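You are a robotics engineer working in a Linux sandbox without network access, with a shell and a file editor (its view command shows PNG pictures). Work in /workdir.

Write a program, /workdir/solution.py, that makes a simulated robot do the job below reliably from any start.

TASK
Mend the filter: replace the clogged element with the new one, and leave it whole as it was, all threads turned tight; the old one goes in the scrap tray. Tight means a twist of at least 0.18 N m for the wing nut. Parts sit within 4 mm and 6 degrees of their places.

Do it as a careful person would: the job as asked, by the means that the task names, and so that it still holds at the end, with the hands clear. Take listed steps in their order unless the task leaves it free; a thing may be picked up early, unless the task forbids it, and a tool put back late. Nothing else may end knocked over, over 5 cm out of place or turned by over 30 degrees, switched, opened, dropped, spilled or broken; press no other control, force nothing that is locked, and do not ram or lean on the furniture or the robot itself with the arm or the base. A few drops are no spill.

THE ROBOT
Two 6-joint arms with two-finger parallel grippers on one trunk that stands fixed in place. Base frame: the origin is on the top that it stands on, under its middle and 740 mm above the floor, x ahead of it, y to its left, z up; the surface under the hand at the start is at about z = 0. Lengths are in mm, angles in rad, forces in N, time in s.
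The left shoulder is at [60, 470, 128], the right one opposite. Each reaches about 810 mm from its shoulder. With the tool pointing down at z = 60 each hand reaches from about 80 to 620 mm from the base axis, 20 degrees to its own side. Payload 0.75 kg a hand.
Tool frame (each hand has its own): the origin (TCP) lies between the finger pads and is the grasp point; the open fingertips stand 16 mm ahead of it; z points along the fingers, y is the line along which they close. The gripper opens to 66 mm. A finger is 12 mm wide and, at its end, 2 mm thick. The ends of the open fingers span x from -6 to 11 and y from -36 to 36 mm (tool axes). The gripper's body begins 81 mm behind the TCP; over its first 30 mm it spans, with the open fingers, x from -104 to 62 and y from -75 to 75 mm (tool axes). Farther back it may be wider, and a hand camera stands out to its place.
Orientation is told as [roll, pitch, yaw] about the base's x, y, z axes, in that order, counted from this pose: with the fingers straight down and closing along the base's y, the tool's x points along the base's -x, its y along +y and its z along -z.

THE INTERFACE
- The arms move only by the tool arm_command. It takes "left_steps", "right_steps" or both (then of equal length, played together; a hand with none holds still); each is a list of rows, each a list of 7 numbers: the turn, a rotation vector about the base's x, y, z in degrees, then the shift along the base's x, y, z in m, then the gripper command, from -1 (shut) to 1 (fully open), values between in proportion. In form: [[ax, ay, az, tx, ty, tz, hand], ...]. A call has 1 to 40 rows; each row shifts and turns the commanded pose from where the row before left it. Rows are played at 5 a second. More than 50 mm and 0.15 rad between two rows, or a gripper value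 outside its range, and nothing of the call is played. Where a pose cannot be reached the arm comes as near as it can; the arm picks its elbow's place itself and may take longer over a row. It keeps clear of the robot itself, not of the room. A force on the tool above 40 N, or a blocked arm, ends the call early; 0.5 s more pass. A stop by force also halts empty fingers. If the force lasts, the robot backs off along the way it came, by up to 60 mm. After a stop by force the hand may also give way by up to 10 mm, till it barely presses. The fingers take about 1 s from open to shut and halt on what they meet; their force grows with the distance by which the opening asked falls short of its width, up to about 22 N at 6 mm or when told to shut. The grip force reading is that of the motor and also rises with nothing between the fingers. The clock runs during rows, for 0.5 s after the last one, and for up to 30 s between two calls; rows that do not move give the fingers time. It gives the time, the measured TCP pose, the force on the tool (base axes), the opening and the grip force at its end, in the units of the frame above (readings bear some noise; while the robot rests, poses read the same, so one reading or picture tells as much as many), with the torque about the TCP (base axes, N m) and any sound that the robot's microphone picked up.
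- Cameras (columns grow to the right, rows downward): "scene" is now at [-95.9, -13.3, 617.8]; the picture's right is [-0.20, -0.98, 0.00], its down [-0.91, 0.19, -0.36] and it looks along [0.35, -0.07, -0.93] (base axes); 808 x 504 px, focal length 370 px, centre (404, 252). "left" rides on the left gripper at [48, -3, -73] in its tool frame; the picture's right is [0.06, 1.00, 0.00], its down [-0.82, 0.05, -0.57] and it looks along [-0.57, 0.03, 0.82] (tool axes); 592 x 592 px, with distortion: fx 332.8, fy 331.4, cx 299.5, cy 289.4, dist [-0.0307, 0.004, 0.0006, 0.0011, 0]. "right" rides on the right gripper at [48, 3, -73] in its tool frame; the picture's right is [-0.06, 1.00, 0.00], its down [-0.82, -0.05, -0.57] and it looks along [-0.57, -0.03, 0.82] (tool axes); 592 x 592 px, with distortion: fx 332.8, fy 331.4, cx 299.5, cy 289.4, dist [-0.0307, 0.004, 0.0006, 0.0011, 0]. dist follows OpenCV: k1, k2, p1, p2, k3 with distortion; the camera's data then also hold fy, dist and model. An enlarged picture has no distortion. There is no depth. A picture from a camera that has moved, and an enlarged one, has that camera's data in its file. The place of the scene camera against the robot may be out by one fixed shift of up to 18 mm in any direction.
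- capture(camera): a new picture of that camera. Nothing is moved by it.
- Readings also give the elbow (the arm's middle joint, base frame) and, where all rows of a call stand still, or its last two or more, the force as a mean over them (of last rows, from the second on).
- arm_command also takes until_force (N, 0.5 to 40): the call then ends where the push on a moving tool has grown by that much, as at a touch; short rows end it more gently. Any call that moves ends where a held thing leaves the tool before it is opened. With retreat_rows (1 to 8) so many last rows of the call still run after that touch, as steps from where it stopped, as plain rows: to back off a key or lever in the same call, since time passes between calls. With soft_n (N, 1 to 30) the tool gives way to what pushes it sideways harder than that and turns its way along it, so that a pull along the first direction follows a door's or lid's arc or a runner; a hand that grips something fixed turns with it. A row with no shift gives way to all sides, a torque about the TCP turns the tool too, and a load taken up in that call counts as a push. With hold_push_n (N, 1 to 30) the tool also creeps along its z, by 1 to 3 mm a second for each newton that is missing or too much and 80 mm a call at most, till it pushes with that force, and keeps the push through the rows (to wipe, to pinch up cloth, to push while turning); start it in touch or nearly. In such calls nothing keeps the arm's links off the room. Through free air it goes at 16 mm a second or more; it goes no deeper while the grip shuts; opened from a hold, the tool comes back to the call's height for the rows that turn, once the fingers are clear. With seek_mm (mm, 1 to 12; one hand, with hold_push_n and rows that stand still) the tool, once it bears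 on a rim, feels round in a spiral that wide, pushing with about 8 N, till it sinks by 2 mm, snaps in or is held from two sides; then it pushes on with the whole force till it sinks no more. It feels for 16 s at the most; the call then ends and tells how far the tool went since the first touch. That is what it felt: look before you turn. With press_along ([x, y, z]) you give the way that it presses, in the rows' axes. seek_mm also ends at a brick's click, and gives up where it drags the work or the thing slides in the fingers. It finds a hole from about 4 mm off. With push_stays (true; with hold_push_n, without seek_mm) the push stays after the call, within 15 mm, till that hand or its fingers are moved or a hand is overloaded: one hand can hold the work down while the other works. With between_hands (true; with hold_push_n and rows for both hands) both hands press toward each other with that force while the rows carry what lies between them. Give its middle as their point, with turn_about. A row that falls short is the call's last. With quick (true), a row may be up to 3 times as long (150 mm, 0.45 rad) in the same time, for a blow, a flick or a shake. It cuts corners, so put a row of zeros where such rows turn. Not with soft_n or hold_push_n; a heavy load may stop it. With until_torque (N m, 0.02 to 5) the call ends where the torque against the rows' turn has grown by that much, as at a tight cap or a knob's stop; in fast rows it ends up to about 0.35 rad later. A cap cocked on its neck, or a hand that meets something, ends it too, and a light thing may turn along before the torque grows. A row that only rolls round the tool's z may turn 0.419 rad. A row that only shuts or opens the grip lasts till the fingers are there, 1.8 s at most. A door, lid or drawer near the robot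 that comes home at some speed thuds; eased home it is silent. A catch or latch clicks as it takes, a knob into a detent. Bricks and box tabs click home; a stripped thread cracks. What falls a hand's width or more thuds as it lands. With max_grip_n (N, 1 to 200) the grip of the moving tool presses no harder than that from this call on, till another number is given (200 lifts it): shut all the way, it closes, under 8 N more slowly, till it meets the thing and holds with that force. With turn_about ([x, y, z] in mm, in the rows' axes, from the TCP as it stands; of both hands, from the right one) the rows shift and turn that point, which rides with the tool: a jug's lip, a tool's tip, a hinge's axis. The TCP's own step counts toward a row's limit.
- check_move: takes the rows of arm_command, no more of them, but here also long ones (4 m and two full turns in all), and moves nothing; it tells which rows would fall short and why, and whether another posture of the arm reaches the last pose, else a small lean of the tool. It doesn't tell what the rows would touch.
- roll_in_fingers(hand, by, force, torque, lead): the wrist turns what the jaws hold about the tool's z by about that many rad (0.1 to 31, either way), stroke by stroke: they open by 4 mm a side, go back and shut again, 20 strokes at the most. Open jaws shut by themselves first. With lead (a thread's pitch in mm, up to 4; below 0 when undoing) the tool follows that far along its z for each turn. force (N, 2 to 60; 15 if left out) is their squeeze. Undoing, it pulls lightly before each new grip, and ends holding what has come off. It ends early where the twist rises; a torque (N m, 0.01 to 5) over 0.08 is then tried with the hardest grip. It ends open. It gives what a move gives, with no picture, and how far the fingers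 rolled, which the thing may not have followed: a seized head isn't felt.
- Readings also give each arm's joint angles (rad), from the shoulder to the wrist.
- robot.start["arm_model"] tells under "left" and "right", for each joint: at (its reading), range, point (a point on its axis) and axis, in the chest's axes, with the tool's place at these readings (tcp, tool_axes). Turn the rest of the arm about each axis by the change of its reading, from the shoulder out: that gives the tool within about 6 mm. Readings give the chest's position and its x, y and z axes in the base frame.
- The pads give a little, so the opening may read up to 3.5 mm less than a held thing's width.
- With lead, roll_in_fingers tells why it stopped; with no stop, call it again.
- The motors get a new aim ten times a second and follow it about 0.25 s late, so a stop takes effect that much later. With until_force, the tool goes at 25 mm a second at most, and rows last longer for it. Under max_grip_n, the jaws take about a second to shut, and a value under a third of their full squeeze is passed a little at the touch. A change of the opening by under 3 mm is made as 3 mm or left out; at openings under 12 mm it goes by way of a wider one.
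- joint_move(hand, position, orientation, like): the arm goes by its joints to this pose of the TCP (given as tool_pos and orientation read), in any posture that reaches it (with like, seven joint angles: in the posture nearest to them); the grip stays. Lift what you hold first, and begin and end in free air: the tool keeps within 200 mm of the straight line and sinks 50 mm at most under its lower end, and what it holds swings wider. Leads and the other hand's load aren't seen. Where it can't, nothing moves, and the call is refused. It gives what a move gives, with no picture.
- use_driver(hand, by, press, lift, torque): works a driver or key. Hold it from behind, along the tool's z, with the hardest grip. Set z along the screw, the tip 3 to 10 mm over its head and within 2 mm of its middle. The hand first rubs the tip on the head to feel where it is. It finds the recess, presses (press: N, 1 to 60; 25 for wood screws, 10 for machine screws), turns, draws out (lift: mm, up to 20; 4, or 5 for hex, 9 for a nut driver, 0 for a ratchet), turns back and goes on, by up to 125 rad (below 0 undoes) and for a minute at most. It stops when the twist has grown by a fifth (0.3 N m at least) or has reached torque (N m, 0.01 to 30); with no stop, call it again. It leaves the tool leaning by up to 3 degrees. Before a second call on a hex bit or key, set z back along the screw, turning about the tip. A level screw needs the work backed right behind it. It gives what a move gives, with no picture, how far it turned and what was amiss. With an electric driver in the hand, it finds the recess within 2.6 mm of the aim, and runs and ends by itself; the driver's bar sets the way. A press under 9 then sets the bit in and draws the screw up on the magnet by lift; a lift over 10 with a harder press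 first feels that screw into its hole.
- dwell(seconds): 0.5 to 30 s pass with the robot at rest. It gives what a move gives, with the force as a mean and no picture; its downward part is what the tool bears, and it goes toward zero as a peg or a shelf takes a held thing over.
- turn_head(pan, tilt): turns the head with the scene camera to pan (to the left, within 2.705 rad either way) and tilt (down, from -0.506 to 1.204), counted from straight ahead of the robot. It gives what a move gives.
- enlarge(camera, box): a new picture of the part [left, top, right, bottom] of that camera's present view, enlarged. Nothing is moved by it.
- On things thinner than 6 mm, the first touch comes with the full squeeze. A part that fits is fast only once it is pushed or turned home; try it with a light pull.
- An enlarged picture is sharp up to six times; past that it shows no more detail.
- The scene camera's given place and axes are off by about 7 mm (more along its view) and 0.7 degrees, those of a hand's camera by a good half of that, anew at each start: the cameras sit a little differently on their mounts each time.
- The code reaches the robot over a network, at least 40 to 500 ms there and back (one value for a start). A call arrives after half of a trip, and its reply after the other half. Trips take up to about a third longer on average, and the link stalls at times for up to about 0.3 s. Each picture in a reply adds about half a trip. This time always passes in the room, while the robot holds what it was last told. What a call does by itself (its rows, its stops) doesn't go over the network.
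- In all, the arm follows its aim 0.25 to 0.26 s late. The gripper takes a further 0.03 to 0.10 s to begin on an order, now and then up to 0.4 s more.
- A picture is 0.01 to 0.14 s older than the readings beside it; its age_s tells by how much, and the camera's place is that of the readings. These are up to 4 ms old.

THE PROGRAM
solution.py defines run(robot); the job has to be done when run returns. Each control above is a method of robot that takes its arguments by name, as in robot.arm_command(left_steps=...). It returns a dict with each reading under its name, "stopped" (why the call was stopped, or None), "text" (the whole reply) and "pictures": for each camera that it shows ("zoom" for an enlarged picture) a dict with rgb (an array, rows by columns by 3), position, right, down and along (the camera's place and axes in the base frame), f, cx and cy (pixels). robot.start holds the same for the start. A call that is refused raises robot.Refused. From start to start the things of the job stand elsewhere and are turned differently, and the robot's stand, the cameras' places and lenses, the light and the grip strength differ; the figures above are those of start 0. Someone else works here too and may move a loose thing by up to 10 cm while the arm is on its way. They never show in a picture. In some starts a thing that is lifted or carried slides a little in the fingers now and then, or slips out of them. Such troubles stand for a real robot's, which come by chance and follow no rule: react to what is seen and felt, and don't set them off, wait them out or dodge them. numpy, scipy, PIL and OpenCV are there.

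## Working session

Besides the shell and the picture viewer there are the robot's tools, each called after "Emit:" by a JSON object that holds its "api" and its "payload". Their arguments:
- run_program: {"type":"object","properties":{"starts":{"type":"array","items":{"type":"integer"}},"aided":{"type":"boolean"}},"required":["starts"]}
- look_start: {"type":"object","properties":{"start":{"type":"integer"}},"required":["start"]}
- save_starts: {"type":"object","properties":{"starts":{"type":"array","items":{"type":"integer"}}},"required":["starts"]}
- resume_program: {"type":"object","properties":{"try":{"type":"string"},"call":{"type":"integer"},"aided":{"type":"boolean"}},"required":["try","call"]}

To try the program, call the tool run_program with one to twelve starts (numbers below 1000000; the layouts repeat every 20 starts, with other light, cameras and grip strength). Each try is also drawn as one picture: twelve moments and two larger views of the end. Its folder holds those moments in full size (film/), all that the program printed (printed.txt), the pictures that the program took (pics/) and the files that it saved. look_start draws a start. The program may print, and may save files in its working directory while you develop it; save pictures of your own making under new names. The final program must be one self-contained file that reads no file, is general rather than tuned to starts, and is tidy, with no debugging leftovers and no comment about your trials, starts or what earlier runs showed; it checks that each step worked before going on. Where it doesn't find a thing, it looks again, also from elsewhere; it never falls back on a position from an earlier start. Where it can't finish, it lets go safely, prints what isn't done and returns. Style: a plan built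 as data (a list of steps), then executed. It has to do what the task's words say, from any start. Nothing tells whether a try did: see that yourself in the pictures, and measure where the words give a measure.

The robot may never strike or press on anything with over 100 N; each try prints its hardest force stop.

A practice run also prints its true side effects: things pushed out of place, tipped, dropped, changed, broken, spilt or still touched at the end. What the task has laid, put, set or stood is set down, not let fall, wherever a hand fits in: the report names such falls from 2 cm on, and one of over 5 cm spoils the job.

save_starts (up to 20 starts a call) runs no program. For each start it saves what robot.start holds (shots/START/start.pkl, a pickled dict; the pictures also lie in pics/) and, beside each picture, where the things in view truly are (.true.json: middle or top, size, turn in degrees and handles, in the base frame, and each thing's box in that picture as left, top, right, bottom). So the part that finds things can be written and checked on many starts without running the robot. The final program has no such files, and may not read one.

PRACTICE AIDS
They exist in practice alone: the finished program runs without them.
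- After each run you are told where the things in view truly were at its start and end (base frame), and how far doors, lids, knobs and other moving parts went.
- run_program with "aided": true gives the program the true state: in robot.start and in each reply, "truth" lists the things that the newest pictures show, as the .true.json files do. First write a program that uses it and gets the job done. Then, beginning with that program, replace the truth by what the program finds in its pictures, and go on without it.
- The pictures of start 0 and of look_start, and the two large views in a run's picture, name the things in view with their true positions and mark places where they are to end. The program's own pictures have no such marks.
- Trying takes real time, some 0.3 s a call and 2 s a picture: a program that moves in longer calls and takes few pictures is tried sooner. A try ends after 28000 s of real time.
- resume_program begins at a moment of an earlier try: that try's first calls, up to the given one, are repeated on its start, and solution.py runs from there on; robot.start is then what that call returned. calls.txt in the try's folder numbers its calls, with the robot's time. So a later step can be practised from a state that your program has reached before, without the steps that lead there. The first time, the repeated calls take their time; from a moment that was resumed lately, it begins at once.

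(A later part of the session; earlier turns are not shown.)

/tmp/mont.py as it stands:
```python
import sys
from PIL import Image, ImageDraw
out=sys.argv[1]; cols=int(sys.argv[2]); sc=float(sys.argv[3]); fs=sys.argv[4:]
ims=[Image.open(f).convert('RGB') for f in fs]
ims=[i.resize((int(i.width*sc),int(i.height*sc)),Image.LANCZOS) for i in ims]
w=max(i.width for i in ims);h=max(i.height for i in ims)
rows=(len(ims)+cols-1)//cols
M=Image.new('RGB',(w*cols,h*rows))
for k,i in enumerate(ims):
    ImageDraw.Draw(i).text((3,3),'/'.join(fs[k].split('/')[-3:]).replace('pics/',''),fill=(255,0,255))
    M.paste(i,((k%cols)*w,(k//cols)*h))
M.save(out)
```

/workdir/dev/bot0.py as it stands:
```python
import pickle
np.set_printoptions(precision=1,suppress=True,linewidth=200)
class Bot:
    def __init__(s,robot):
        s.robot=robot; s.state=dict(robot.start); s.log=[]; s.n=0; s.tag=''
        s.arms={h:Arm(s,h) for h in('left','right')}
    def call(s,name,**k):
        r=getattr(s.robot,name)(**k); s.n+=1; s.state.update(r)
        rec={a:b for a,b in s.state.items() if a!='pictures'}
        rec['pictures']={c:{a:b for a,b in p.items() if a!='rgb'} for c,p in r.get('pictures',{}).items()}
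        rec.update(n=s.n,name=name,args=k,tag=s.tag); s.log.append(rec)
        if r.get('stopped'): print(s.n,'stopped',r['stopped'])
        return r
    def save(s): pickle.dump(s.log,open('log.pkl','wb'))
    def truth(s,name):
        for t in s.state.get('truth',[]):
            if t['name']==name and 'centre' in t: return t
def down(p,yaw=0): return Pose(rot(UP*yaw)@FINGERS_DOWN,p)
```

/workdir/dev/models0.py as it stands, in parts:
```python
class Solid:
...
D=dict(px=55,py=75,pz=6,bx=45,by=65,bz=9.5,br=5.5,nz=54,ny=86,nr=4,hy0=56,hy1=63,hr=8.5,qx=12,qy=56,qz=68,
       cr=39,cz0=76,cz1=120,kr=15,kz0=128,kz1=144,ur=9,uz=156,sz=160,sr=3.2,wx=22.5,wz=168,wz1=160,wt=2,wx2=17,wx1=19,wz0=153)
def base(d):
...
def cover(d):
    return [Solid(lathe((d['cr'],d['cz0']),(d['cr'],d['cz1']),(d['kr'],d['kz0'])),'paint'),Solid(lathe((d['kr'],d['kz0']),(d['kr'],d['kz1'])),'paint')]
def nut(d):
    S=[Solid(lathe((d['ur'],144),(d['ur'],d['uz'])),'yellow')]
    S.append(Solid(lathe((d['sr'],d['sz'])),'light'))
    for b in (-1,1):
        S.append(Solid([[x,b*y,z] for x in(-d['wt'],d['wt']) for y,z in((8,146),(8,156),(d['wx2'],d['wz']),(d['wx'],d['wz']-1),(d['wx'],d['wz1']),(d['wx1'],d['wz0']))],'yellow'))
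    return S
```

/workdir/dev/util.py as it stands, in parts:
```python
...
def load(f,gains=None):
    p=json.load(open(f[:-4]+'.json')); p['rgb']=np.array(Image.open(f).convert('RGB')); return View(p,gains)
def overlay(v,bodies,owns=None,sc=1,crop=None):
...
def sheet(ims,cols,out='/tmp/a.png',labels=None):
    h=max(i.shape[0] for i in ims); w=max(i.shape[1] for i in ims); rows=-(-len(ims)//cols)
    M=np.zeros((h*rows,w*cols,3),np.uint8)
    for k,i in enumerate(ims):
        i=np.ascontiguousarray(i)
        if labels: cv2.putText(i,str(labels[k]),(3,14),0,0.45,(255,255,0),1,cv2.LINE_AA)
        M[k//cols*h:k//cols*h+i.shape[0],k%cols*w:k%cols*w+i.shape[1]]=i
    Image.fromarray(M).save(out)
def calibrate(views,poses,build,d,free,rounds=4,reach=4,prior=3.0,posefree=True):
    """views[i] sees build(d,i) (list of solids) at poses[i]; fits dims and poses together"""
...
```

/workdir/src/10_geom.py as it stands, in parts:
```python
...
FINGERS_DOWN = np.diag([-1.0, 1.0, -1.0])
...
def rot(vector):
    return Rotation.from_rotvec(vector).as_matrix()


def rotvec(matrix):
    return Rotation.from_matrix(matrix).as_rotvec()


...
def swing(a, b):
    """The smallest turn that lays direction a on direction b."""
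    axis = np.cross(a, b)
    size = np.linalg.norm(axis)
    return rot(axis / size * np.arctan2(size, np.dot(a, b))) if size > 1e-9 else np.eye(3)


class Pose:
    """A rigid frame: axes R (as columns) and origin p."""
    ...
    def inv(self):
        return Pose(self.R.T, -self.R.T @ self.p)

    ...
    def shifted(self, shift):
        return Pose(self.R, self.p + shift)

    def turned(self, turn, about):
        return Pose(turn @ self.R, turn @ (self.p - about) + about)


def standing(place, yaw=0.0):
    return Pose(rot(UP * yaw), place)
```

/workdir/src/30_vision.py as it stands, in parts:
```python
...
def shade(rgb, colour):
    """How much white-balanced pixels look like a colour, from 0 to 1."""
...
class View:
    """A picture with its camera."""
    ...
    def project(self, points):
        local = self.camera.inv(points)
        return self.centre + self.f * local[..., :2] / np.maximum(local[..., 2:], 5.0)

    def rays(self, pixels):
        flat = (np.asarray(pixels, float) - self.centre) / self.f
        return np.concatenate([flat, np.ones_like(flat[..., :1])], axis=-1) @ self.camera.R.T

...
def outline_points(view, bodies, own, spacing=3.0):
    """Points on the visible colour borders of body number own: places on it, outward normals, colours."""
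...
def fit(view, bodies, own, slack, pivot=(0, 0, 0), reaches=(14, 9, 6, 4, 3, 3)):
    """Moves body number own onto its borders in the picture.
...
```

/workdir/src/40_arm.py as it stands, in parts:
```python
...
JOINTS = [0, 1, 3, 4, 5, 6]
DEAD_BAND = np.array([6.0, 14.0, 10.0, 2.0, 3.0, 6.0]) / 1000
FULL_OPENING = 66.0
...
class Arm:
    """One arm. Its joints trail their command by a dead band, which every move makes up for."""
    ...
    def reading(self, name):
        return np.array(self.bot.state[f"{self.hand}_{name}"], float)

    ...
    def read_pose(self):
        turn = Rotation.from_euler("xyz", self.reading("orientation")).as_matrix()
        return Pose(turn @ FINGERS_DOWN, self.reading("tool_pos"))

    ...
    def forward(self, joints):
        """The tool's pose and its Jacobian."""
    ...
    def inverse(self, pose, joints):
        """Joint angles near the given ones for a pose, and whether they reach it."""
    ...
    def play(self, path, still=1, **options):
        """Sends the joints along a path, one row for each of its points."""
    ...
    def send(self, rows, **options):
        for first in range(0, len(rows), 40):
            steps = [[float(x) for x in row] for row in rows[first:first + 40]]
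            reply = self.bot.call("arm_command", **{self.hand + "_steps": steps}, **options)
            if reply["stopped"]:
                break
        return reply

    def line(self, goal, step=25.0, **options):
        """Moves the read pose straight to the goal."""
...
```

```bash
cd /workdir && cat > dev/an2.py <<'E'
for f in ('src/10_geom.py','src/30_vision.py','src/40_arm.py','dev/bot0.py','dev/util.py'): exec(open(f).read())
class R: pass
for run,s,h in (('007_start7',7,'right'),('007_start8',8,'left'),('006_start5',5,'right')):
    r=R(); r.start=pickle.load(open(f'shots/{s}/start.pkl','rb')); b=Bot(r); a=b.arms[h]
    c=a.read_pose; qp=a.joints; E=[];Dq=[];Dc=[]; cp=qp
    for rec in pickle.load(open(f'runs/{run}/log.pkl','rb'))[:76]:
        if h+'_steps' not in rec['args']: continue
        for row in rec['args'][h+'_steps']: c=Pose(rot(np.radians(row[:3]))@c.R,c.p+np.array(row[3:6])*1000)
        b.state.update(rec); q=a.joints; qc=a.inverse(c,q)[0]
        E.append(qc-q); Dq.append(q-qp); Dc.append(qc-cp); qp=q; cp=qc
    E,Dq,Dc=[np.array(x[2:])*1000 for x in (E,Dq,Dc)]
    print(run,'fk miss',a.forward(a.reading('joint angles')[JOINTS])[0].p-a.read_pose.p)
    for j in range(6):
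        up=(Dq[:,j]>3)&(Dc[:,j]>0); dn=(Dq[:,j]<-3)&(Dc[:,j]<0)
        print(' J',j+1,'w %.1f'%((E[up,j].mean()-E[dn,j].mean())/2),'sd %.1f %.1f'%(E[up,j].std(),E[dn,j].std()),'range',np.ptp(E[:,j]).round(),up.sum(),dn.sum())
E
python3 dev/an2.py; python3 tools/mont.py /tmp/a.png 3 1 $(ls runs/007_start7/pics/*zoom.png) $(ls runs/007_start7/pics/*left.png | tail -1)
```

```text
007_start7 fk miss [ 0.25 -0.27 -0.04]
 J 1 w 5.6 sd 2.0 1.6 range 19.0 20 15
 J 2 w 13.1 sd 3.8 3.2 range 40.0 23 22
 J 3 w 7.6 sd 7.1 6.7 range 40.0 31 27
 J 4 w 0.7 sd 1.7 1.8 range 13.0 22 21
 J 5 w 1.0 sd 4.4 4.9 range 22.0 26 31
 J 6 w 5.5 sd 2.9 3.1 range 25.0 26 27
007_start8 fk miss [-0.54 -0.18  0.15]
 J 1 w 5.5 sd 1.4 1.7 range 19.0 17 20
 J 2 w 11.8 sd 3.3 2.8 range 35.0 29 35
 J 3 w 7.1 sd 5.0 5.1 range 33.0 34 28
 J 4 w 1.3 sd 2.3 2.4 range 13.0 24 29
 J 5 w 1.2 sd 4.0 4.4 range 21.0 24 29
 J 6 w 5.3 sd 2.4 3.0 range 23.0 27 23
006_start5 fk miss [-0.23  0.13  0.56]
 J 1 w 4.9 sd 0.5 0.8 range 16.0 6 5
 J 2 w 14.7 sd 3.3 2.7 range 41.0 17 15
 J 3 w 9.7 sd 6.3 5.9 range 44.0 28 26
 J 4 w nan sd nan nan range 2.0 0 0
 J 5 w 1.9 sd 3.5 4.0 range 20.0 23 28
 J 6 w 5.4 sd 1.0 1.4 range 16.0 5 5/workdir/dev/an2.py:15: RuntimeWarning: Mean of empty slice.
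  print(' J',j+1,'w %.1f'%((E[up,j].mean()-E[dn,j].mean())/2),'sd %.1f %.1f'%(E[up,j].std(),E[dn,j].std()),'range',np.ptp(E[:,j]).round(),up.sum(),dn.sum())
numpy/_core/_methods.py:144: RuntimeWarning: invalid value encountered in scalar divide
  ret = ret.dtype.type(ret / rcount)
numpy/_core/_methods.py:222: RuntimeWarning: Degrees of freedom <= 0 for slice
  ret = _var(a, axis=axis, dtype=dtype, out=out, ddof=ddof,
numpy/_core/_methods.py:180: RuntimeWarning: invalid value encountered in divide
  arrmean = um.true_divide(arrmean, div, out=arrmean,
numpy/_core/_methods.py:214: RuntimeWarning: invalid value encountered in scalar divide
  ret = ret.dtype.type(ret / rcount)
```

View /tmp/a.png

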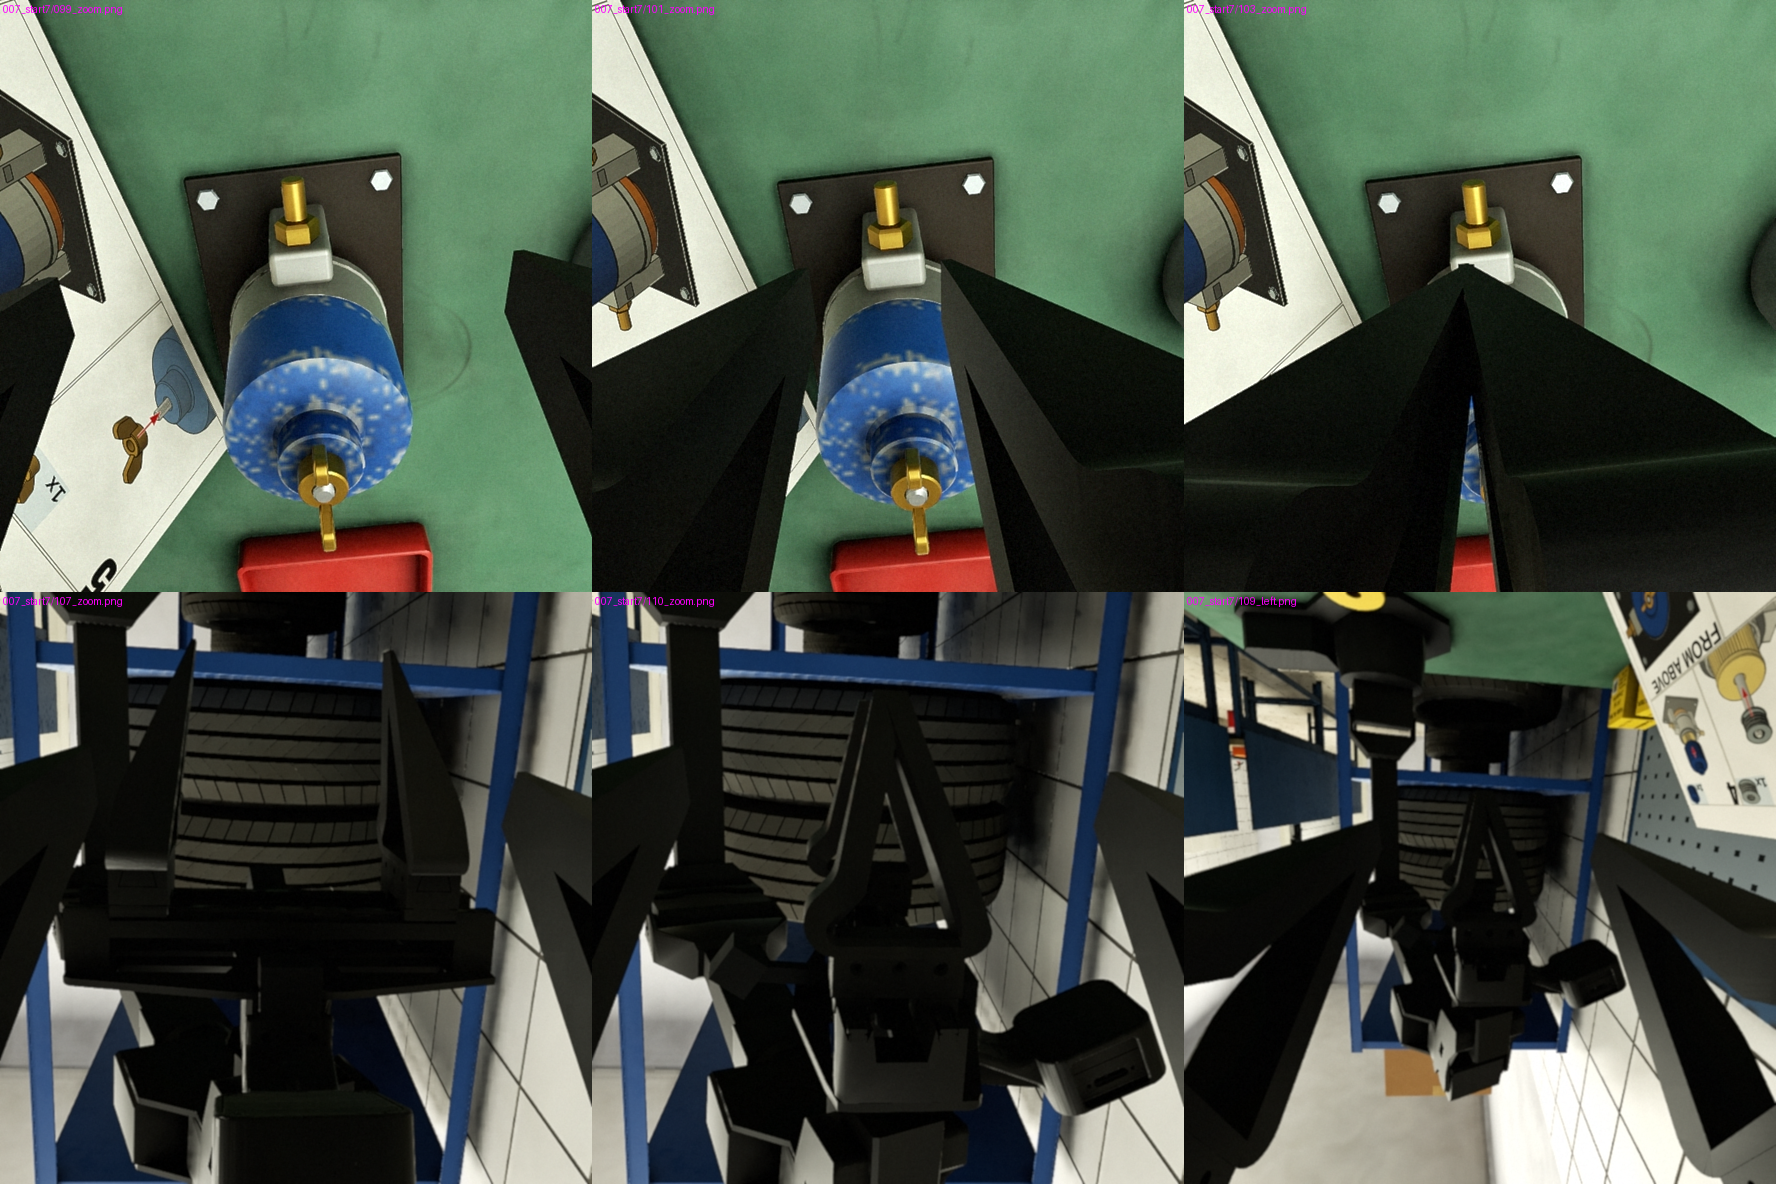

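```bash
cd /workdir && cat >> dev/models0.py <<'E'
G=dict(xa=-6,xb=6,yi=0,yo=2,zt=16,ra=-20,rb=20,ri=1,ro=14,dx=0,dr=0)
def fingers(d,o):
    S=[]
    for s in (-1,1):
        P=[[x+s*d['dx'],s*(o/2+y),d['zt']] for x in(d['xa'],d['xb']) for y in(d['yi'],d['yo'])]
        P+=[[x+s*d['dr'],s*(o/2+y),-25] for x in(d['ra'],d['rb']) for y in(d['ri'],d['ro'])]
        S.append(Solid(P,'black'))
    return S
E
cat > dev/c2.py <<'E'
for f in ('src/10_geom.py','src/30_vision.py','src/40_arm.py','dev/bot0.py','dev/models0.py','dev/util.py'): exec(open(f).read())
def tool(st,h): return Pose(Rotation.from_euler('xyz',st[h+'_orientation']).as_matrix()@FINGERS_DOWN,st[h+'_tool_pos'])
V=[];P=[];O=[];T=[]
for s in range(20):
    st=pickle.load(open(f'shots/{s}/start.pkl','rb'))
    for h in('left','right'):
        v=View(st['pictures'][h]); t=tool(st,h); v.camera=t.inv@v.camera
        o=st[h+'_opening']
        best=max((fit(v,[(fingers(G,o),Pose(p=[dx,dy,0]))],0,[5,5,5,.5,.5,.5],reaches=(24,16,10,8,6)) for dx,dy in((0,0),(0,4),(0,-4))),key=lambda x:x[1])
        V.append(v);P.append(best[0]);O.append(o)
        if s==0: print(v.camera.p,v.camera.R)
build=lambda d,i:fingers(d,O[i])
d=dict(G)
for reach in (10,6,4,3):
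    d=calibrate(V,P,build,d,['xa','xb','yo','ra','rb','ri','ro','dx','dr'],rounds=3,reach=reach,posefree=[1,1,1,.03,.03,.03])
A=np.array([np.r_[p.p,np.degrees(rotvec(p.R))] for p in P]); print(A[::2].mean(0),A[1::2].mean(0),A.std(0))
sheet([overlay(V[i],[(build(d,i),P[i])],crop=(0,150,592,592)) for i in (0,3,12,17,20,25)],3)
pickle.dump((d,A),open('dev/c2.pkl','wb'))
E
time python3 dev/c2.py
```

```text
[ 47.34  -1.96 -72.31] [[ 0.06 -0.82 -0.57]
 [ 1.    0.05  0.03]
 [ 0.   -0.57  0.82]]
[ 47.93   3.   -73.87] [[-0.06 -0.82 -0.57]
 [ 1.   -0.05 -0.03]
 [ 0.   -0.58  0.82]]
rms 1.56 {'xa': -5.56, 'xb': 5.41, 'yo': 2.57, 'ra': -27.07, 'rb': 14.53, 'ri': 7.57, 'ro': 20.16, 'dx': -0.05, 'dr': -0.05}
rms 0.73 {'xa': -5.04, 'xb': 5.02, 'yo': 2.05, 'ra': -28.98, 'rb': 13.18, 'ri': 9.06, 'ro': 22.47, 'dx': -0.04, 'dr': -0.02}
rms 0.51 {'xa': -5.02, 'xb': 4.99, 'yo': 1.97, 'ra': -28.37, 'rb': 12.98, 'ri': 8.84, 'ro': 22.92, 'dx': -0.03, 'dr': -0.02}
rms 0.42 {'xa': -5.01, 'xb': 4.99, 'yo': 1.96, 'ra': -27.56, 'rb': 12.93, 'ri': 8.44, 'ro': 23.07, 'dx': -0.03, 'dr': -0.02}
[ 4.12  1.09  1.07 -0.    0.65  0.03] [ 2.86  1.13 -1.25  0.    0.73  0.04] [3.52 3.29 3.58 0.34 0.41 0.45]
real	0m7.800s
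user	0m8.301s
sys	0m0.613s
```

View /tmp/a.png

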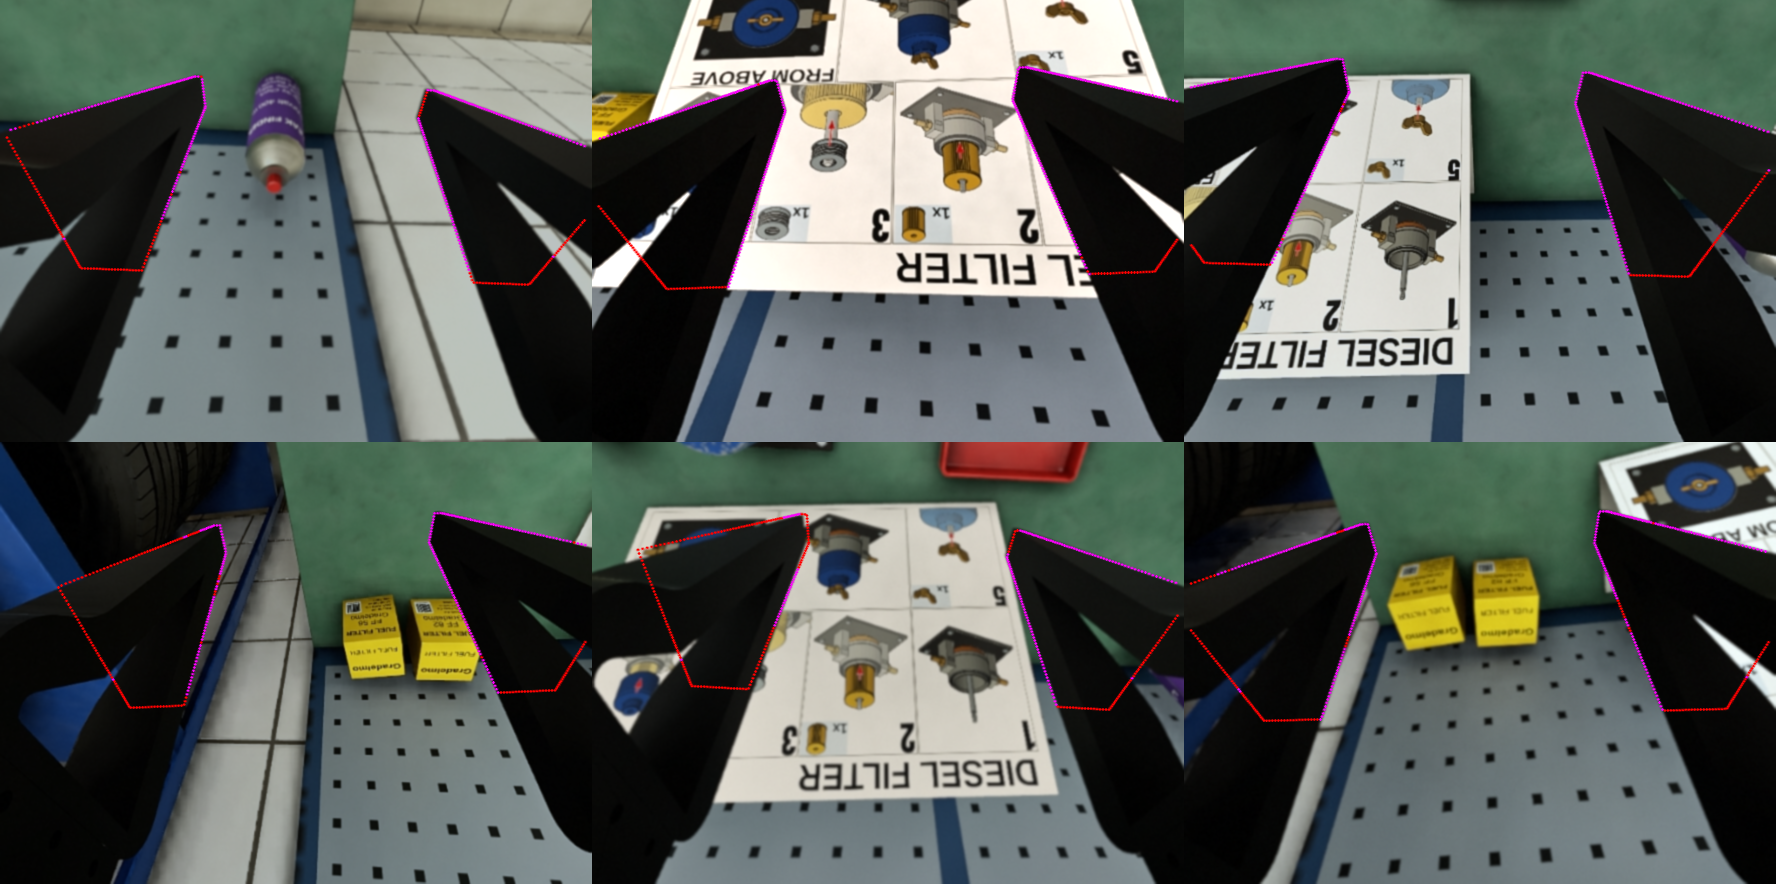

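```bash
cd /workdir && cat >> src/30_vision.py <<'E'

def sweep(view, bodies, own, radius):
    """Slides a body's outline over the picture. Returns the best shift in pixels and its score from 0 to 1."""
    groups = outline_points(view, bodies, own, spacing=6.0)
    if not groups:
        return np.zeros(2), 0.0
    scale, span = 2, int(radius / 2) + 1
    small = cv2.GaussianBlur(cv2.resize(view.rgb, None, fx=1 / scale, fy=1 / scale, interpolation=cv2.INTER_AREA), (0, 0), 0.6)
    border, maps = span + 3, {}
    score, total = np.zeros((2 * span + 1, 2 * span + 1), np.float32), 0.0
    for solid, places, normals in groups:
        if solid.colour not in maps:
            maps[solid.colour] = np.pad(cv2.GaussianBlur(shade(small, solid.colour), (0, 0), 1.0), border)
        pixels = view.project(bodies[own][1](places)) / scale
        for sign in (1, -1):
            for u, v in np.round(pixels - sign * 2 * normals).astype(int) + border:
                score += sign * solid.weight * maps[solid.colour][v - span:v + span + 1, u - span:u + span + 1]
        total += solid.weight * len(places)
    v, u = np.unravel_index(np.argmax(score), score.shape)
    return scale * np.array([u - span, v - span], float), score[v, u] / total


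def slid(view, pose, pivot, shift):
    """The pose moved across the line of sight, so that its pivot shifts by so many pixels."""
    depth = view.camera.inv(pose(pivot))[2]
    return pose.shifted(view.camera.R[:, :2] @ shift * depth / view.f)

E
python3 - <<'E'
import re
s=open('/workdir/src/40_arm.py').read()
s=s.replace("[6.0, 14.0, 10.0, 2.0, 3.0, 6.0]","[5.3, 12.5, 6.5, 0.8, 0.8, 5.3]")
open('/workdir/src/40_arm.py','w').write(s)
E
cat > dev/hand0.py <<'E'
D.update({'pz': 3.64, 'bx': 43.89, 'by': 63.82, 'bz': 7.71, 'br': 5.38, 'nz': 51.49, 'ny': 82.98, 'nr': 4.84,'qx': 13.56, 'qy': 55.15, 'qz': 63.68, 'cr': 39.5, 'cz1': 120.74, 'ur': 9.16, 'uz': 155.01, 'sz': 158, 'sr': 3.2, 'wx': 21.74, 'wz': 166.53, 'wz1': 162.0, 'wt': 2.33, 'wx2': 13.15, 'wx1': 19.52, 'wz0': 152.0})
G.update({'xa': -1.7, 'xb': 8.3, 'yo': 1.96, 'ra': -24.7, 'rb': 15.8, 'ri': 8.44, 'ro': 23.07})
class Hand(Arm):
    def __init__(s,bot,h):
        super().__init__(bot,h)
        v=View(bot.state['pictures'][h]); s.lens=s.read_pose.inv@v.camera; s.lens.p=np.array([48,3. if h=='right' else -3.,-73]); s.fixR=np.eye(3); s.fixp=np.zeros(3)
    @property
    def pose(s): r=s.read_pose; return Pose(s.fixR@r.R,r.p+s.fixp)
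    def go(s,g,**k): return s.line(Pose(s.fixR.T@g.R,g.p-s.fixp),**k)
    def look(s,box=(130,30,470,370)):
        v=View(s.bot.call('enlarge',camera=s.hand,box=list(box))['pictures']['zoom']); v.camera=s.pose@s.lens; return v
    def calib(s):
        v=s.look((100,120,500,520)); B=[(fingers(G,s.opening),s.pose)]
        sh,sc=sweep(v,B,0,70); p,share=fit(v,[(B[0][0],slid(v,s.pose,[0,0,16],sh))],0,[5,5,5,.4,.4,.4],reaches=(24,16,10,6,4,3))
        s.lens=p.inv@v.camera; print('lens',s.lens.p,sh,round(sc,2),round(share,2))
    def locate(s,W,S,radius=20,box=(130,30,470,370)):
        v=s.look(box); Fg=(fingers(G,s.opening),s.pose)
        sh,sc=sweep(v,[(S,W),Fg],0,radius)
        c=v.project(W([0,0,70])); A=W.turned(swing(v.rays(c),v.rays(c+sh)),v.camera.p)
        A,share=fit(v,[(S,A),Fg],0,[15,15,15,5,5,5],pivot=(0,0,100),reaches=(20,14,9,6,4,3,3))
        t=W@A.inv@s.pose; r=s.read_pose; s.fixR=t.R@r.R.T; s.fixp=t.p-r.p
        print(s.bot.n,'loc',sh,round(sc,2),round(share,2),'fix',np.degrees(rotvec(s.fixR)).round(2).tolist(),s.fixp,'at',t.p-W.p,'tilt',np.degrees(t.z[:2]))
        s.bot.log[-1]['cam']=((t@s.lens).R,(t@s.lens).p); s.bot.log[-1]['tool']=(t.R,t.p)
        return v
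    def set(s,g,rows=6): s.grip=g; return s.play([],still=rows)
    def show(s): print(s.bot.n,s.hand[0],s.pose.p,'yaw %.0f'%np.degrees(Pose(s.pose.R@FINGERS_DOWN).yaw),'F',s.reading('contact_force'),'M',s.reading('moment').tolist(),'o',s.opening,s.reading('gripper_force'))
def setup(robot):
    b=Bot(robot); b.arms={h:Hand(b,h) for h in('left','right')}; return b
E
cat > dev/e5.py <<'E'
def run(robot):
    b=setup(robot)
    F=np.array(b.truth('wing nut')['centre'])*[1,1,0]; W=standing(F); S=base(D)+cover(D)+nut(D)
    a=b.arms['right' if F[1]<=0 else 'left']; o=b.arms['left' if F[1]<=0 else 'right']; s=np.sign(a.shoulder[1])
    o.line(down([250,-400*s,320]))
    a.go(down([150,200*s,250],-s*1.57)); a.calib()
    a.go(down(F+[0,0,230],-s*1.57)); a.locate(W,S,120)
    a.go(down(F+[0,0,195],-s*1.57)); a.locate(W,S)
    a.go(down(F+[0,0,195],-s*1.57)); a.locate(W,S)
    b.tag='roll'
    for d in (1,1,1,-1,-1,-1,-1,-1,-1,1,1,1):
        a.send([[0,0,d*12.,0,0,0,1]]*4+[[0]*6+[1]]); a.locate(W,S)
    b.tag=''
    for z in (180,170,162):
        a.go(down(F+[0,0,z],-s*1.57),step=4); a.locate(W,S)
    a.set(-1); a.show(); a.locate(W,S)
    b.save()
E
cat > mk.sh <<'E'
cat src/10_geom.py src/30_vision.py src/40_arm.py dev/bot0.py dev/models0.py dev/hand0.py $1 > solution.py
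E
sh mk.sh dev/e5.py
```

```text
(no output)
```

Emit:
{"api": "run_program", "payload": {"starts": [7,8], "aided": true}}

```text
start 7: the program ran to its end; ended at 43 s after 41 calls; force stops 0; side effects: df nut is still touched; picture: runs/008_start7/film.png
truly, at the start (base frame, mm): new element middle [81.0, -256.0, 33.0], turned 36.0 degrees; filter cover middle [200.0, 0.0, 110.0], turned -90.0 degrees; wing nut middle [200.0, 0.0, 156.0], turned -90.0 degrees; scrap tray top [200.0, 270.0, 4.0], turned -90.0 degrees; diesel filter leaflet middle [390.0, -93.0, 133.0], turned -79.0 degrees; scrap tray middle [200.0, 270.0, 15.0], turned -90.0 degrees
truly, at the end (base frame, mm): new element middle [81.0, -256.0, 33.0], turned 36.0 degrees; filter cover middle [200.0, 0.0, 110.0], turned -90.0 degrees; wing nut middle [200.0, 0.0, 156.0], turned -90.0 degrees; scrap tray top [200.0, 270.0, 4.0], turned -90.0 degrees; diesel filter leaflet middle [390.0, -93.0, 133.0], turned -79.0 degrees; scrap tray middle [200.0, 270.0, 15.0], turned -90.0 degrees; spray can middle [510.0, 560.0, 100.0], turned -90.0 degrees
lens [ 48.5   6.5 -68.8] [-14.  12.] 0.48 0.79
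5 loc [10. 26.] 0.35 0.85 fix [-1.65, 1.37, -1.95] [ 3.9 -4.4 -2.1] at [  6.4  -2.9 215.9] tilt [-2.1 -2.8]
7 loc [0. 0.] 0.67 0.73 fix [-1.52, 1.54, -2.19] [ 4.4 -4.7 -2.7] at [ -1.    1.4 197.1] tilt [0.2 0.3]
9 loc [0. 0.] 0.7 0.74 fix [-1.61, 1.5, -2.05] [ 4.2 -4.6 -2.9] at [  0.1  -0.6 195. ] tilt [-0.2  0.1]
11 loc [-2.  0.] 0.66 0.77 fix [-2.1, 1.19, -1.87] [ 3.5 -4.3 -2.4] at [ -1.6  -4.1 195.6] tilt [-3.1 -0.3]
13 loc [-4.  2.] 0.65 0.74 fix [-2.29, 0.56, -1.83] [ 3.1 -4.8 -2. ] at [ -2.   -4.4 202.5] tilt [-4.6 -1.8]
15 loc [-2.  2.] 0.65 0.71 fix [-1.74, 0.01, -1.81] [ 3.  -5.8 -1.7] at [  1.7  -5.7 203.7] tilt [-4.2 -4.5]
17 loc [-2. -2.] 0.62 0.73 fix [-2.26, 0.61, -1.82] [ 3.3 -5.  -2. ] at [ -0.4  -1.4 195.9] tilt [-4.9 -2.5]
19 loc [ 0. -4.] 0.66 0.75 fix [-2.12, 1.18, -1.91] [ 3.6 -4.4 -2.4] at [  4.3  -2.6 194.7] tilt [-3.2 -0.1]
21 loc [ 0. -4.] 0.62 0.76 fix [-1.62, 1.61, -2.09] [ 4.4 -4.5 -2.8] at [  4.6  -2.4 194.5] tilt [-0.2  0.1]
23 loc [ 0. -4.] 0.65 0.77 fix [-1.0, 1.34, -2.13] [ 4.7 -5.  -2.3] at [  4.6  -6.2 202.3] tilt [ 2.1 -1.4]
25 loc [-2. -4.] 0.62 0.75 fix [-0.55, 0.74, -2.01] [ 4.5 -5.9 -2. ] at [  3.9  -7.2 203.1] tilt [ 2.1 -4.2]
27 loc [ 0. -4.] 0.67 0.77 fix [-0.84, 0.16, -1.83] [ 4.  -6.3 -2. ] at [ -1.1  -5.9 203.6] tilt [ 0.1 -6.1]
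29 loc [-4.  2.] 0.58 0.76 fix [-0.52, 0.75, -2.01] [ 4.4 -6.  -2. ] at [  4.8  -2.9 195.3] tilt [ 1.9 -5. ]
31 loc [-2.  4.] 0.62 0.77 fix [-0.97, 1.37, -2.12] [ 4.6 -5.5 -2.3] at [  4.3  -1.8 194.3] tilt [ 2.2 -2.2]
33 loc [-2.  2.] 0.69 0.74 fix [-1.49, 1.51, -2.08] [ 4.2 -4.8 -2.7] at [  0.4  -0.4 195.1] tilt [-0.  -0.1]
35 loc [0. 0.] 0.67 0.67 fix [-1.57, 1.53, -2.08] [ 4.3 -4.6 -2.6] at [ -0.7  -0.3 179.7] tilt [0.  0.2]
37 loc [0. 0.] 0.66 0.65 fix [-1.52, 1.45, -2.12] [ 4.4 -4.6 -2.3] at [ -0.6  -0.8 169. ] tilt [-0.1 -0.1]
39 loc [-2.  2.] 0.63 0.6 fix [-1.49, 1.54, -2.19] [ 4.3 -4.9 -2.4] at [ -0.1   0.2 160.5] tilt [-0.3 -0.1]
40 r [200.3  -0.1 159. ] yaw 90 F [0.9 3.5 2.3] M [-0.08, -0.09, -0.08] o 16.6 32.6
41 loc [0. 0.] 0.59 0.59 fix [-1.4, 1.44, -2.32] [ 4.2 -4.9 -2. ] at [  0.2  -0.1 159.4] tilt [-0.2  0. ]

start 8: the program ran to its end; ended at 41 s after 41 calls; force stops 0; side effects: df nut is still touched; picture: runs/008_start8/film.png
truly, at the start (base frame, mm): new element middle [324.0, -44.0, 33.0], turned 72.0 degrees; filter cover middle [300.0, 100.0, 110.0], turned -90.0 degrees; wing nut middle [300.0, 100.0, 156.0], turned -90.0 degrees; scrap tray top [300.0, 370.0, 4.0], turned -90.0 degrees; scrap tray middle [300.0, 370.0, 15.0], turned -90.0 degrees; fuel filter box middle [610.0, -450.0, 45.0], turned -85.0 degrees; fuel filter box middle [620.0, -355.0, 45.0], turned -93.0 degrees; diesel filter leaflet middle [536.0, 14.0, 133.0], turned -98.0 degrees
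truly, at the end (base frame, mm): new element middle [324.0, -44.0, 33.0], turned 72.0 degrees; filter cover middle [300.0, 100.0, 110.0], turned -90.0 degrees; wing nut middle [300.0, 100.0, 156.0], turned -90.0 degrees; scrap tray top [300.0, 370.0, 4.0], turned -90.0 degrees; diesel filter leaflet middle [536.0, 14.0, 133.0], turned -98.0 degrees; scrap tray middle [300.0, 370.0, 15.0], turned -90.0 degrees
lens [ 46.8  -5.2 -75. ] [  4. -10.] 0.71 0.79
5 loc [-38.  24.] 0.49 0.85 fix [3.48, -2.45, -1.03] [ 6.4  0.6 -2. ] at [  6.2   0.8 222. ] tilt [1.7 3.6]
7 loc [0. 2.] 0.74 0.76 fix [3.53, -2.51, -1.55] [ 6.2  0.9 -3. ] at [  0.5   1.7 195.7] tilt [ 0.4 -0.2]
9 loc [ 0. -2.] 0.76 0.76 fix [3.43, -2.44, -1.6] [ 6.1  0.6 -3.1] at [ -1.4  -1.2 192.9] tilt [-0.2  0.4]
11 loc [ 0. -6.] 0.65 0.75 fix [2.63, -2.59, -1.57] [ 6.9  1.2 -2.2] at [  2.2  -5.  188. ] tilt [ 3.5 -0.2]
13 loc [ 2. -6.] 0.71 0.79 fix [2.19, -3.14, -1.67] [ 7.2  1.6 -0.9] at [  0.2  -0.6 191.6] tilt [6.5 2.1]
15 loc [ 2. -4.] 0.65 0.74 fix [2.2, -3.81, -1.46] [ 7.   1.7 -0.6] at [  0.3  -0.4 196.2] tilt [7.1 5.5]
17 loc [0. 4.] 0.7 0.81 fix [2.06, -3.11, -1.67] [ 7.4  1.5 -1.1] at [ -1.9  -6.2 189.4] tilt [6.6 1.9]
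19 loc [0. 6.] 0.68 0.78 fix [2.65, -2.52, -1.61] [ 7.2  1.  -2.3] at [ -2.5  -6.7 189.3] tilt [ 3.4 -0. ]
21 loc [2. 4.] 0.72 0.74 fix [3.36, -2.57, -1.6] [ 6.3  0.7 -2.9] at [ -4.9  -4.5 192.7] tilt [-0.1  0.3]
23 loc [2. 4.] 0.67 0.74 fix [4.02, -2.91, -1.64] [ 5.8  0.7 -3. ] at [ -4.8  -3.9 193.2] tilt [-2.4  3.9]
25 loc [-2.  2.] 0.64 0.8 fix [3.82, -3.59, -1.49] [ 5.3  0.9 -2.3] at [ -0.5  -2.5 193.9] tilt [-1.2  7.3]
27 loc [2. 4.] 0.62 0.78 fix [3.22, -4.08, -1.35] [ 5.5  1.4 -1.4] at [ -0.3  -2.5 195.3] tilt [2.5 8.9]
29 loc [ 4. -4.] 0.67 0.81 fix [3.78, -3.64, -1.38] [ 5.3  1.5 -2.1] at [ -4.2  -6.3 194.2] tilt [-0.8  7.5]
31 loc [ 4. -2.] 0.63 0.71 fix [3.99, -2.88, -1.59] [ 5.3  1.2 -2.6] at [ -3.8  -6.9 187.5] tilt [-2.6  4.4]
33 loc [-2. -2.] 0.68 0.75 fix [3.46, -2.58, -1.58] [ 5.9  1.1 -3.1] at [  0.   -5.9 187.8] tilt [-0.5  0.5]
35 loc [-2.  2.] 0.71 0.71 fix [3.56, -2.45, -1.7] [ 6.3  1.3 -3.6] at [ -0.9   4.2 186.9] tilt [ 0.3 -0.2]
37 loc [ 0. -2.] 0.69 0.64 fix [3.45, -2.45, -1.91] [ 6.   1.2 -3.2] at [  1.2   2.1 169.2] tilt [ 0.1 -0.1]
39 loc [0. 0.] 0.66 0.55 fix [3.41, -2.47, -2.07] [ 5.9  1.  -3.2] at [ -0.8   0.  161.9] tilt [ 0. -0.]
40 l [300.   99.8 159.6] yaw -90 F [0.4 2.3 1.4] M [-0.08, -0.08, 0.09] o 16.6 32.6
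41 loc [0. 0.] 0.62 0.59 fix [3.24, -2.5, -1.75] [ 5.9  1.3 -2.5] at [  0.    0.1 160.3] tilt [-0. -0.]
```

```bash
cd /workdir && cat > dev/an3.py <<'E'
for f in ('src/10_geom.py','src/30_vision.py','src/40_arm.py','dev/bot0.py','dev/util.py'): exec(open(f).read())
from scipy.optimize import least_squares
for run,h in (('008_start7','right'),('008_start8','left')):
    L=[r for r in pickle.load(open(f'runs/{run}/log.pkl','rb')) if 'tool' in r and 7<=r['n']<=33]
    T=[Pose(*r['tool']) for r in L]; Rd=[Pose(Rotation.from_euler('xyz',r[h+'_orientation']).as_matrix()@FINGERS_DOWN,r[h+'_tool_pos']) for r in L]
    def res(x):
        M=Pose(rot(np.radians([x[6],x[7],0])),[x[8],x[9],0]); o=[]
        for t,r in zip(T,Rd):
            e=Pose(rot(np.radians(x[:3]))@r.R,r.p+x[3:6])@M
            o+=list(e.p-t.p)+list(np.degrees(rotvec(e.R@t.R.T))*3)
        return np.array(o)
    r=least_squares(res,np.zeros(10)); print(run,'tool-side rot',r.x[6:8],'shift',r.x[8:],'rms',r.fun.reshape(-1,6).std(0)/[1,1,1,3,3,3])
    allr=pickle.load(open(f'runs/{run}/log.pkl','rb')); C=[]
    for r in allr:
        if 'zoom' in r['pictures']:
            p=r['pictures']['zoom']; t=Pose(Rotation.from_euler('xyz',r[h+'_orientation']).as_matrix()@FINGERS_DOWN,r[h+'_tool_pos']); C.append(t.inv(p['position']))
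    print(np.mean(C,0),np.std(C,0))
E
python3 dev/an3.py
cat > dev/e6.py <<'E'
def run(robot):
    b=setup(robot); a=b.arms['right']; a.grip=-1
    b.state['arm_model']=robot.start.get('arm_model')
    r=b.call('roll_in_fingers',hand='right',by=-6.0,force=20,lead=-1.25); print(r['text'][-600:]); a.show()
    b.call('enlarge',camera='right',box=[130,30,470,370])
    print(b.truth('wing nut'))
    b.save()
E
sh mk.sh dev/e6.py; tail -3 runs/008_start7/calls.txt
python3 - <<'E'
s=open('/workdir/dev/hand0.py').read()
s=s.replace("v=View(bot.state['pictures'][h]);","v=View(bot.state['pictures'][h] if h in bot.state['pictures'] else bot.call('capture',camera=h)['pictures'][h]);")
open('/workdir/dev/hand0.py','w').write(s)
s=open('/workdir/dev/bot0.py').read()
s=s.replace("s.state=dict(robot.start);","s.state=dict(robot.start); s.state.setdefault('pictures',{});")
s=s.replace("        s.arms={h:Arm(s,h) for h in('left','right')}","        print('start keys',[k for k in s.state if not k.startswith(('left','right'))])\n        if 'left_tool_pos' not in s.state: s.call('dwell',seconds=0.5)\n        s.arms={h:Arm(s,h) for h in('left','right')}")
open('/workdir/dev/bot0.py','w').write(s)
E
sh mk.sh dev/e6.py
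```

```text
008_start7 tool-side rot [-0.82  0.11] shift [-0.73 -0.52] rms [0.11 0.14 0.34 0.06 0.04 0.11]
[ 47.7    2.85 -73.94] [0.13 0.14 0.14]
008_start8 tool-side rot [0.83 0.33] shift [-0.81  0.07] rms [0.25 0.33 0.78 0.09 0.07 0.11]
[ 47.33  -2.92 -72.33] [0.58 0.64 0.15]
39 40.3 s enlarge
40 43.1 s arm_command
41 43.2 s enlarge
```

Emit:
{"api": "resume_program", "payload": {"try": "008_start7", "call": 40, "aided": true}}

```text
start 7: the program ran to its end; ended at 120 s after 4 calls; force stops 0; side effects: none; picture: runs/009_start7/film.png
truly, at the start (base frame, mm): new element middle [81.0, -256.0, 33.0], turned 36.0 degrees; filter cover middle [200.0, 0.0, 110.0], turned -90.0 degrees; wing nut middle [200.0, 0.0, 156.0], turned -90.0 degrees; scrap tray top [200.0, 270.0, 4.0], turned -90.0 degrees; diesel filter leaflet middle [390.0, -93.0, 133.0], turned -79.0 degrees; scrap tray middle [200.0, 270.0, 15.0], turned -90.0 degrees
truly, at the end (base frame, mm): new element middle [81.0, -256.0, 33.0], turned 36.0 degrees; filter cover middle [200.0, 0.0, 110.0], turned -90.0 degrees; wing nut middle [200.0, 0.0, 156.0], turned 64.0 degrees; scrap tray top [200.0, 270.0, 4.0], turned -90.0 degrees; diesel filter leaflet middle [390.0, -93.0, 133.0], turned -79.0 degrees; scrap tray middle [200.0, 270.0, 15.0], turned -90.0 degrees; spray can middle [510.0, 560.0, 100.0], turned -90.0 degrees
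start keys ['stopped', 'text', 't', 'chest position', 'chest axes', 'head pan, tilt', 'truth', 'pictures', 'arm_model']
joint angles: [0.346, -0.476, 0.0, 1.705, 0.012, 1.904, 0.353]
left_elbow: [-20.0, 499.0, 422.1]
right_tool_pos: [196.0, 6.7, 161.4]
right_orientation: [0.019, 0.022, -1.927]
right_contact_force: [0.6, 3.5, 1.3]
right_mean force: [0.76, 3.47, 1.35]
right_moment: [-0.08, 0.03, -0.01]
right_opening: 65.7
right_gripper_force: 0.1
right_joint angles: [1.302, 0.482, 0.0, 1.107, -0.021, 1.532, -3.054]
right_elbow: [111.1, -285.0, 366.2]
chest position: [-0.1, -0.0, 128.0]
chest axes: [[1.0, 0.0, 0.0], [0.0, 1.0, 0.0], [0.0, 0.0, 1.0]]
head pan, tilt: [-0.049, 1.141]
fingers rolled: -3.613
strokes: 5
3 r [196.    6.7 161.4] yaw -110 F [0.6 3.5 1.3] M [-0.08, 0.03, -0.01] o 65.7 0.1
{'name': 'wing nut', 'centre': [200.0, 0.0, 156.0], 'size': [45.0, 18.0, 24.0], 'yaw': 64.0, 'tilt': 0, 'foot_top_z': [145.0, 168.0]}
```

```bash
cd /workdir && sed -i "s/'xa': -1.7, 'xb': 8.3, 'yo': 1.96, 'ra': -24.7, 'rb': 15.8/'xa': -2.45, 'xb': 7.55, 'yo': 1.96, 'ra': -25.45, 'rb': 15.05/" dev/hand0.py && cat >> dev/hand0.py <<'E'
def roll(a,by,dz=0,rate=0.14,**k):
    """turn about the tool axis; by>0 is counter-clockwise seen from above"""
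    q=a.joints; n=int(np.ceil(abs(by)/rate)); sg=np.sign(a.forward(q)[1][5,5]); p=a.read_pose
    q1=a.inverse(p.shifted([0,0,dz]),q)[0] if dz else q.copy()
    q1=q1.copy(); q1[5]+=by*sg
    return a.play([q+(q1-q)*(i+1)/n for i in range(n)],**k)
def T(b,name):
    t=b.truth(name); return t and (t['centre'],t['yaw'],t['tilt'],t['foot_top_z'])
E
cat > dev/e7.py <<'E'
def run(robot):
    b=setup(robot)
    F=np.array(b.truth('wing nut')['centre'])*[1,1,0]; W=standing(F); S=base(D)+cover(D)
    a=b.arms['right' if F[1]<=0 else 'left']; o=b.arms['left' if F[1]<=0 else 'right']; s=np.sign(a.shoulder[1])
    o.line(down([250,-400*s,320]))
    a.go(down([150,200*s,250],-s*1.57)); a.calib()
    a.go(down(F+[0,0,230],-s*1.57)); a.locate(W,S,120)
    a.go(down(F+[0,0,195],-1.57)); a.locate(W,S)
    z=162
    for k in range(30):
        a.go(down(F+[0,0,z],-1.57),step=4); 
        if k<2: a.locate(W,S); a.go(down(F+[0,0,z],-1.57),step=4)
        a.set(-1); a.show()
        roll(a,np.pi); a.show(); z0=a.pose.p[2]
        a.go(a.pose.shifted([0,0,5]),step=2); a.show(); z1=a.pose.p[2]
        a.locate(W,S); t=T(b,'wing nut'); print('NUT',k,t,'rise',round(z1-z0,1))
        if z1-z0>4 and t[3][0]>152: break
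        z=t[3][0]+18
        a.go(a.pose.shifted([0,0,z0-z1]),step=2)
        a.set(1); roll(a,-np.pi)
    a.go(a.pose.shifted([0,0,15]),step=3); a.locate(W,S); print(T(b,'wing nut'))
    b.save()
E
sh mk.sh dev/e7.py
```

```text
(no output)
```

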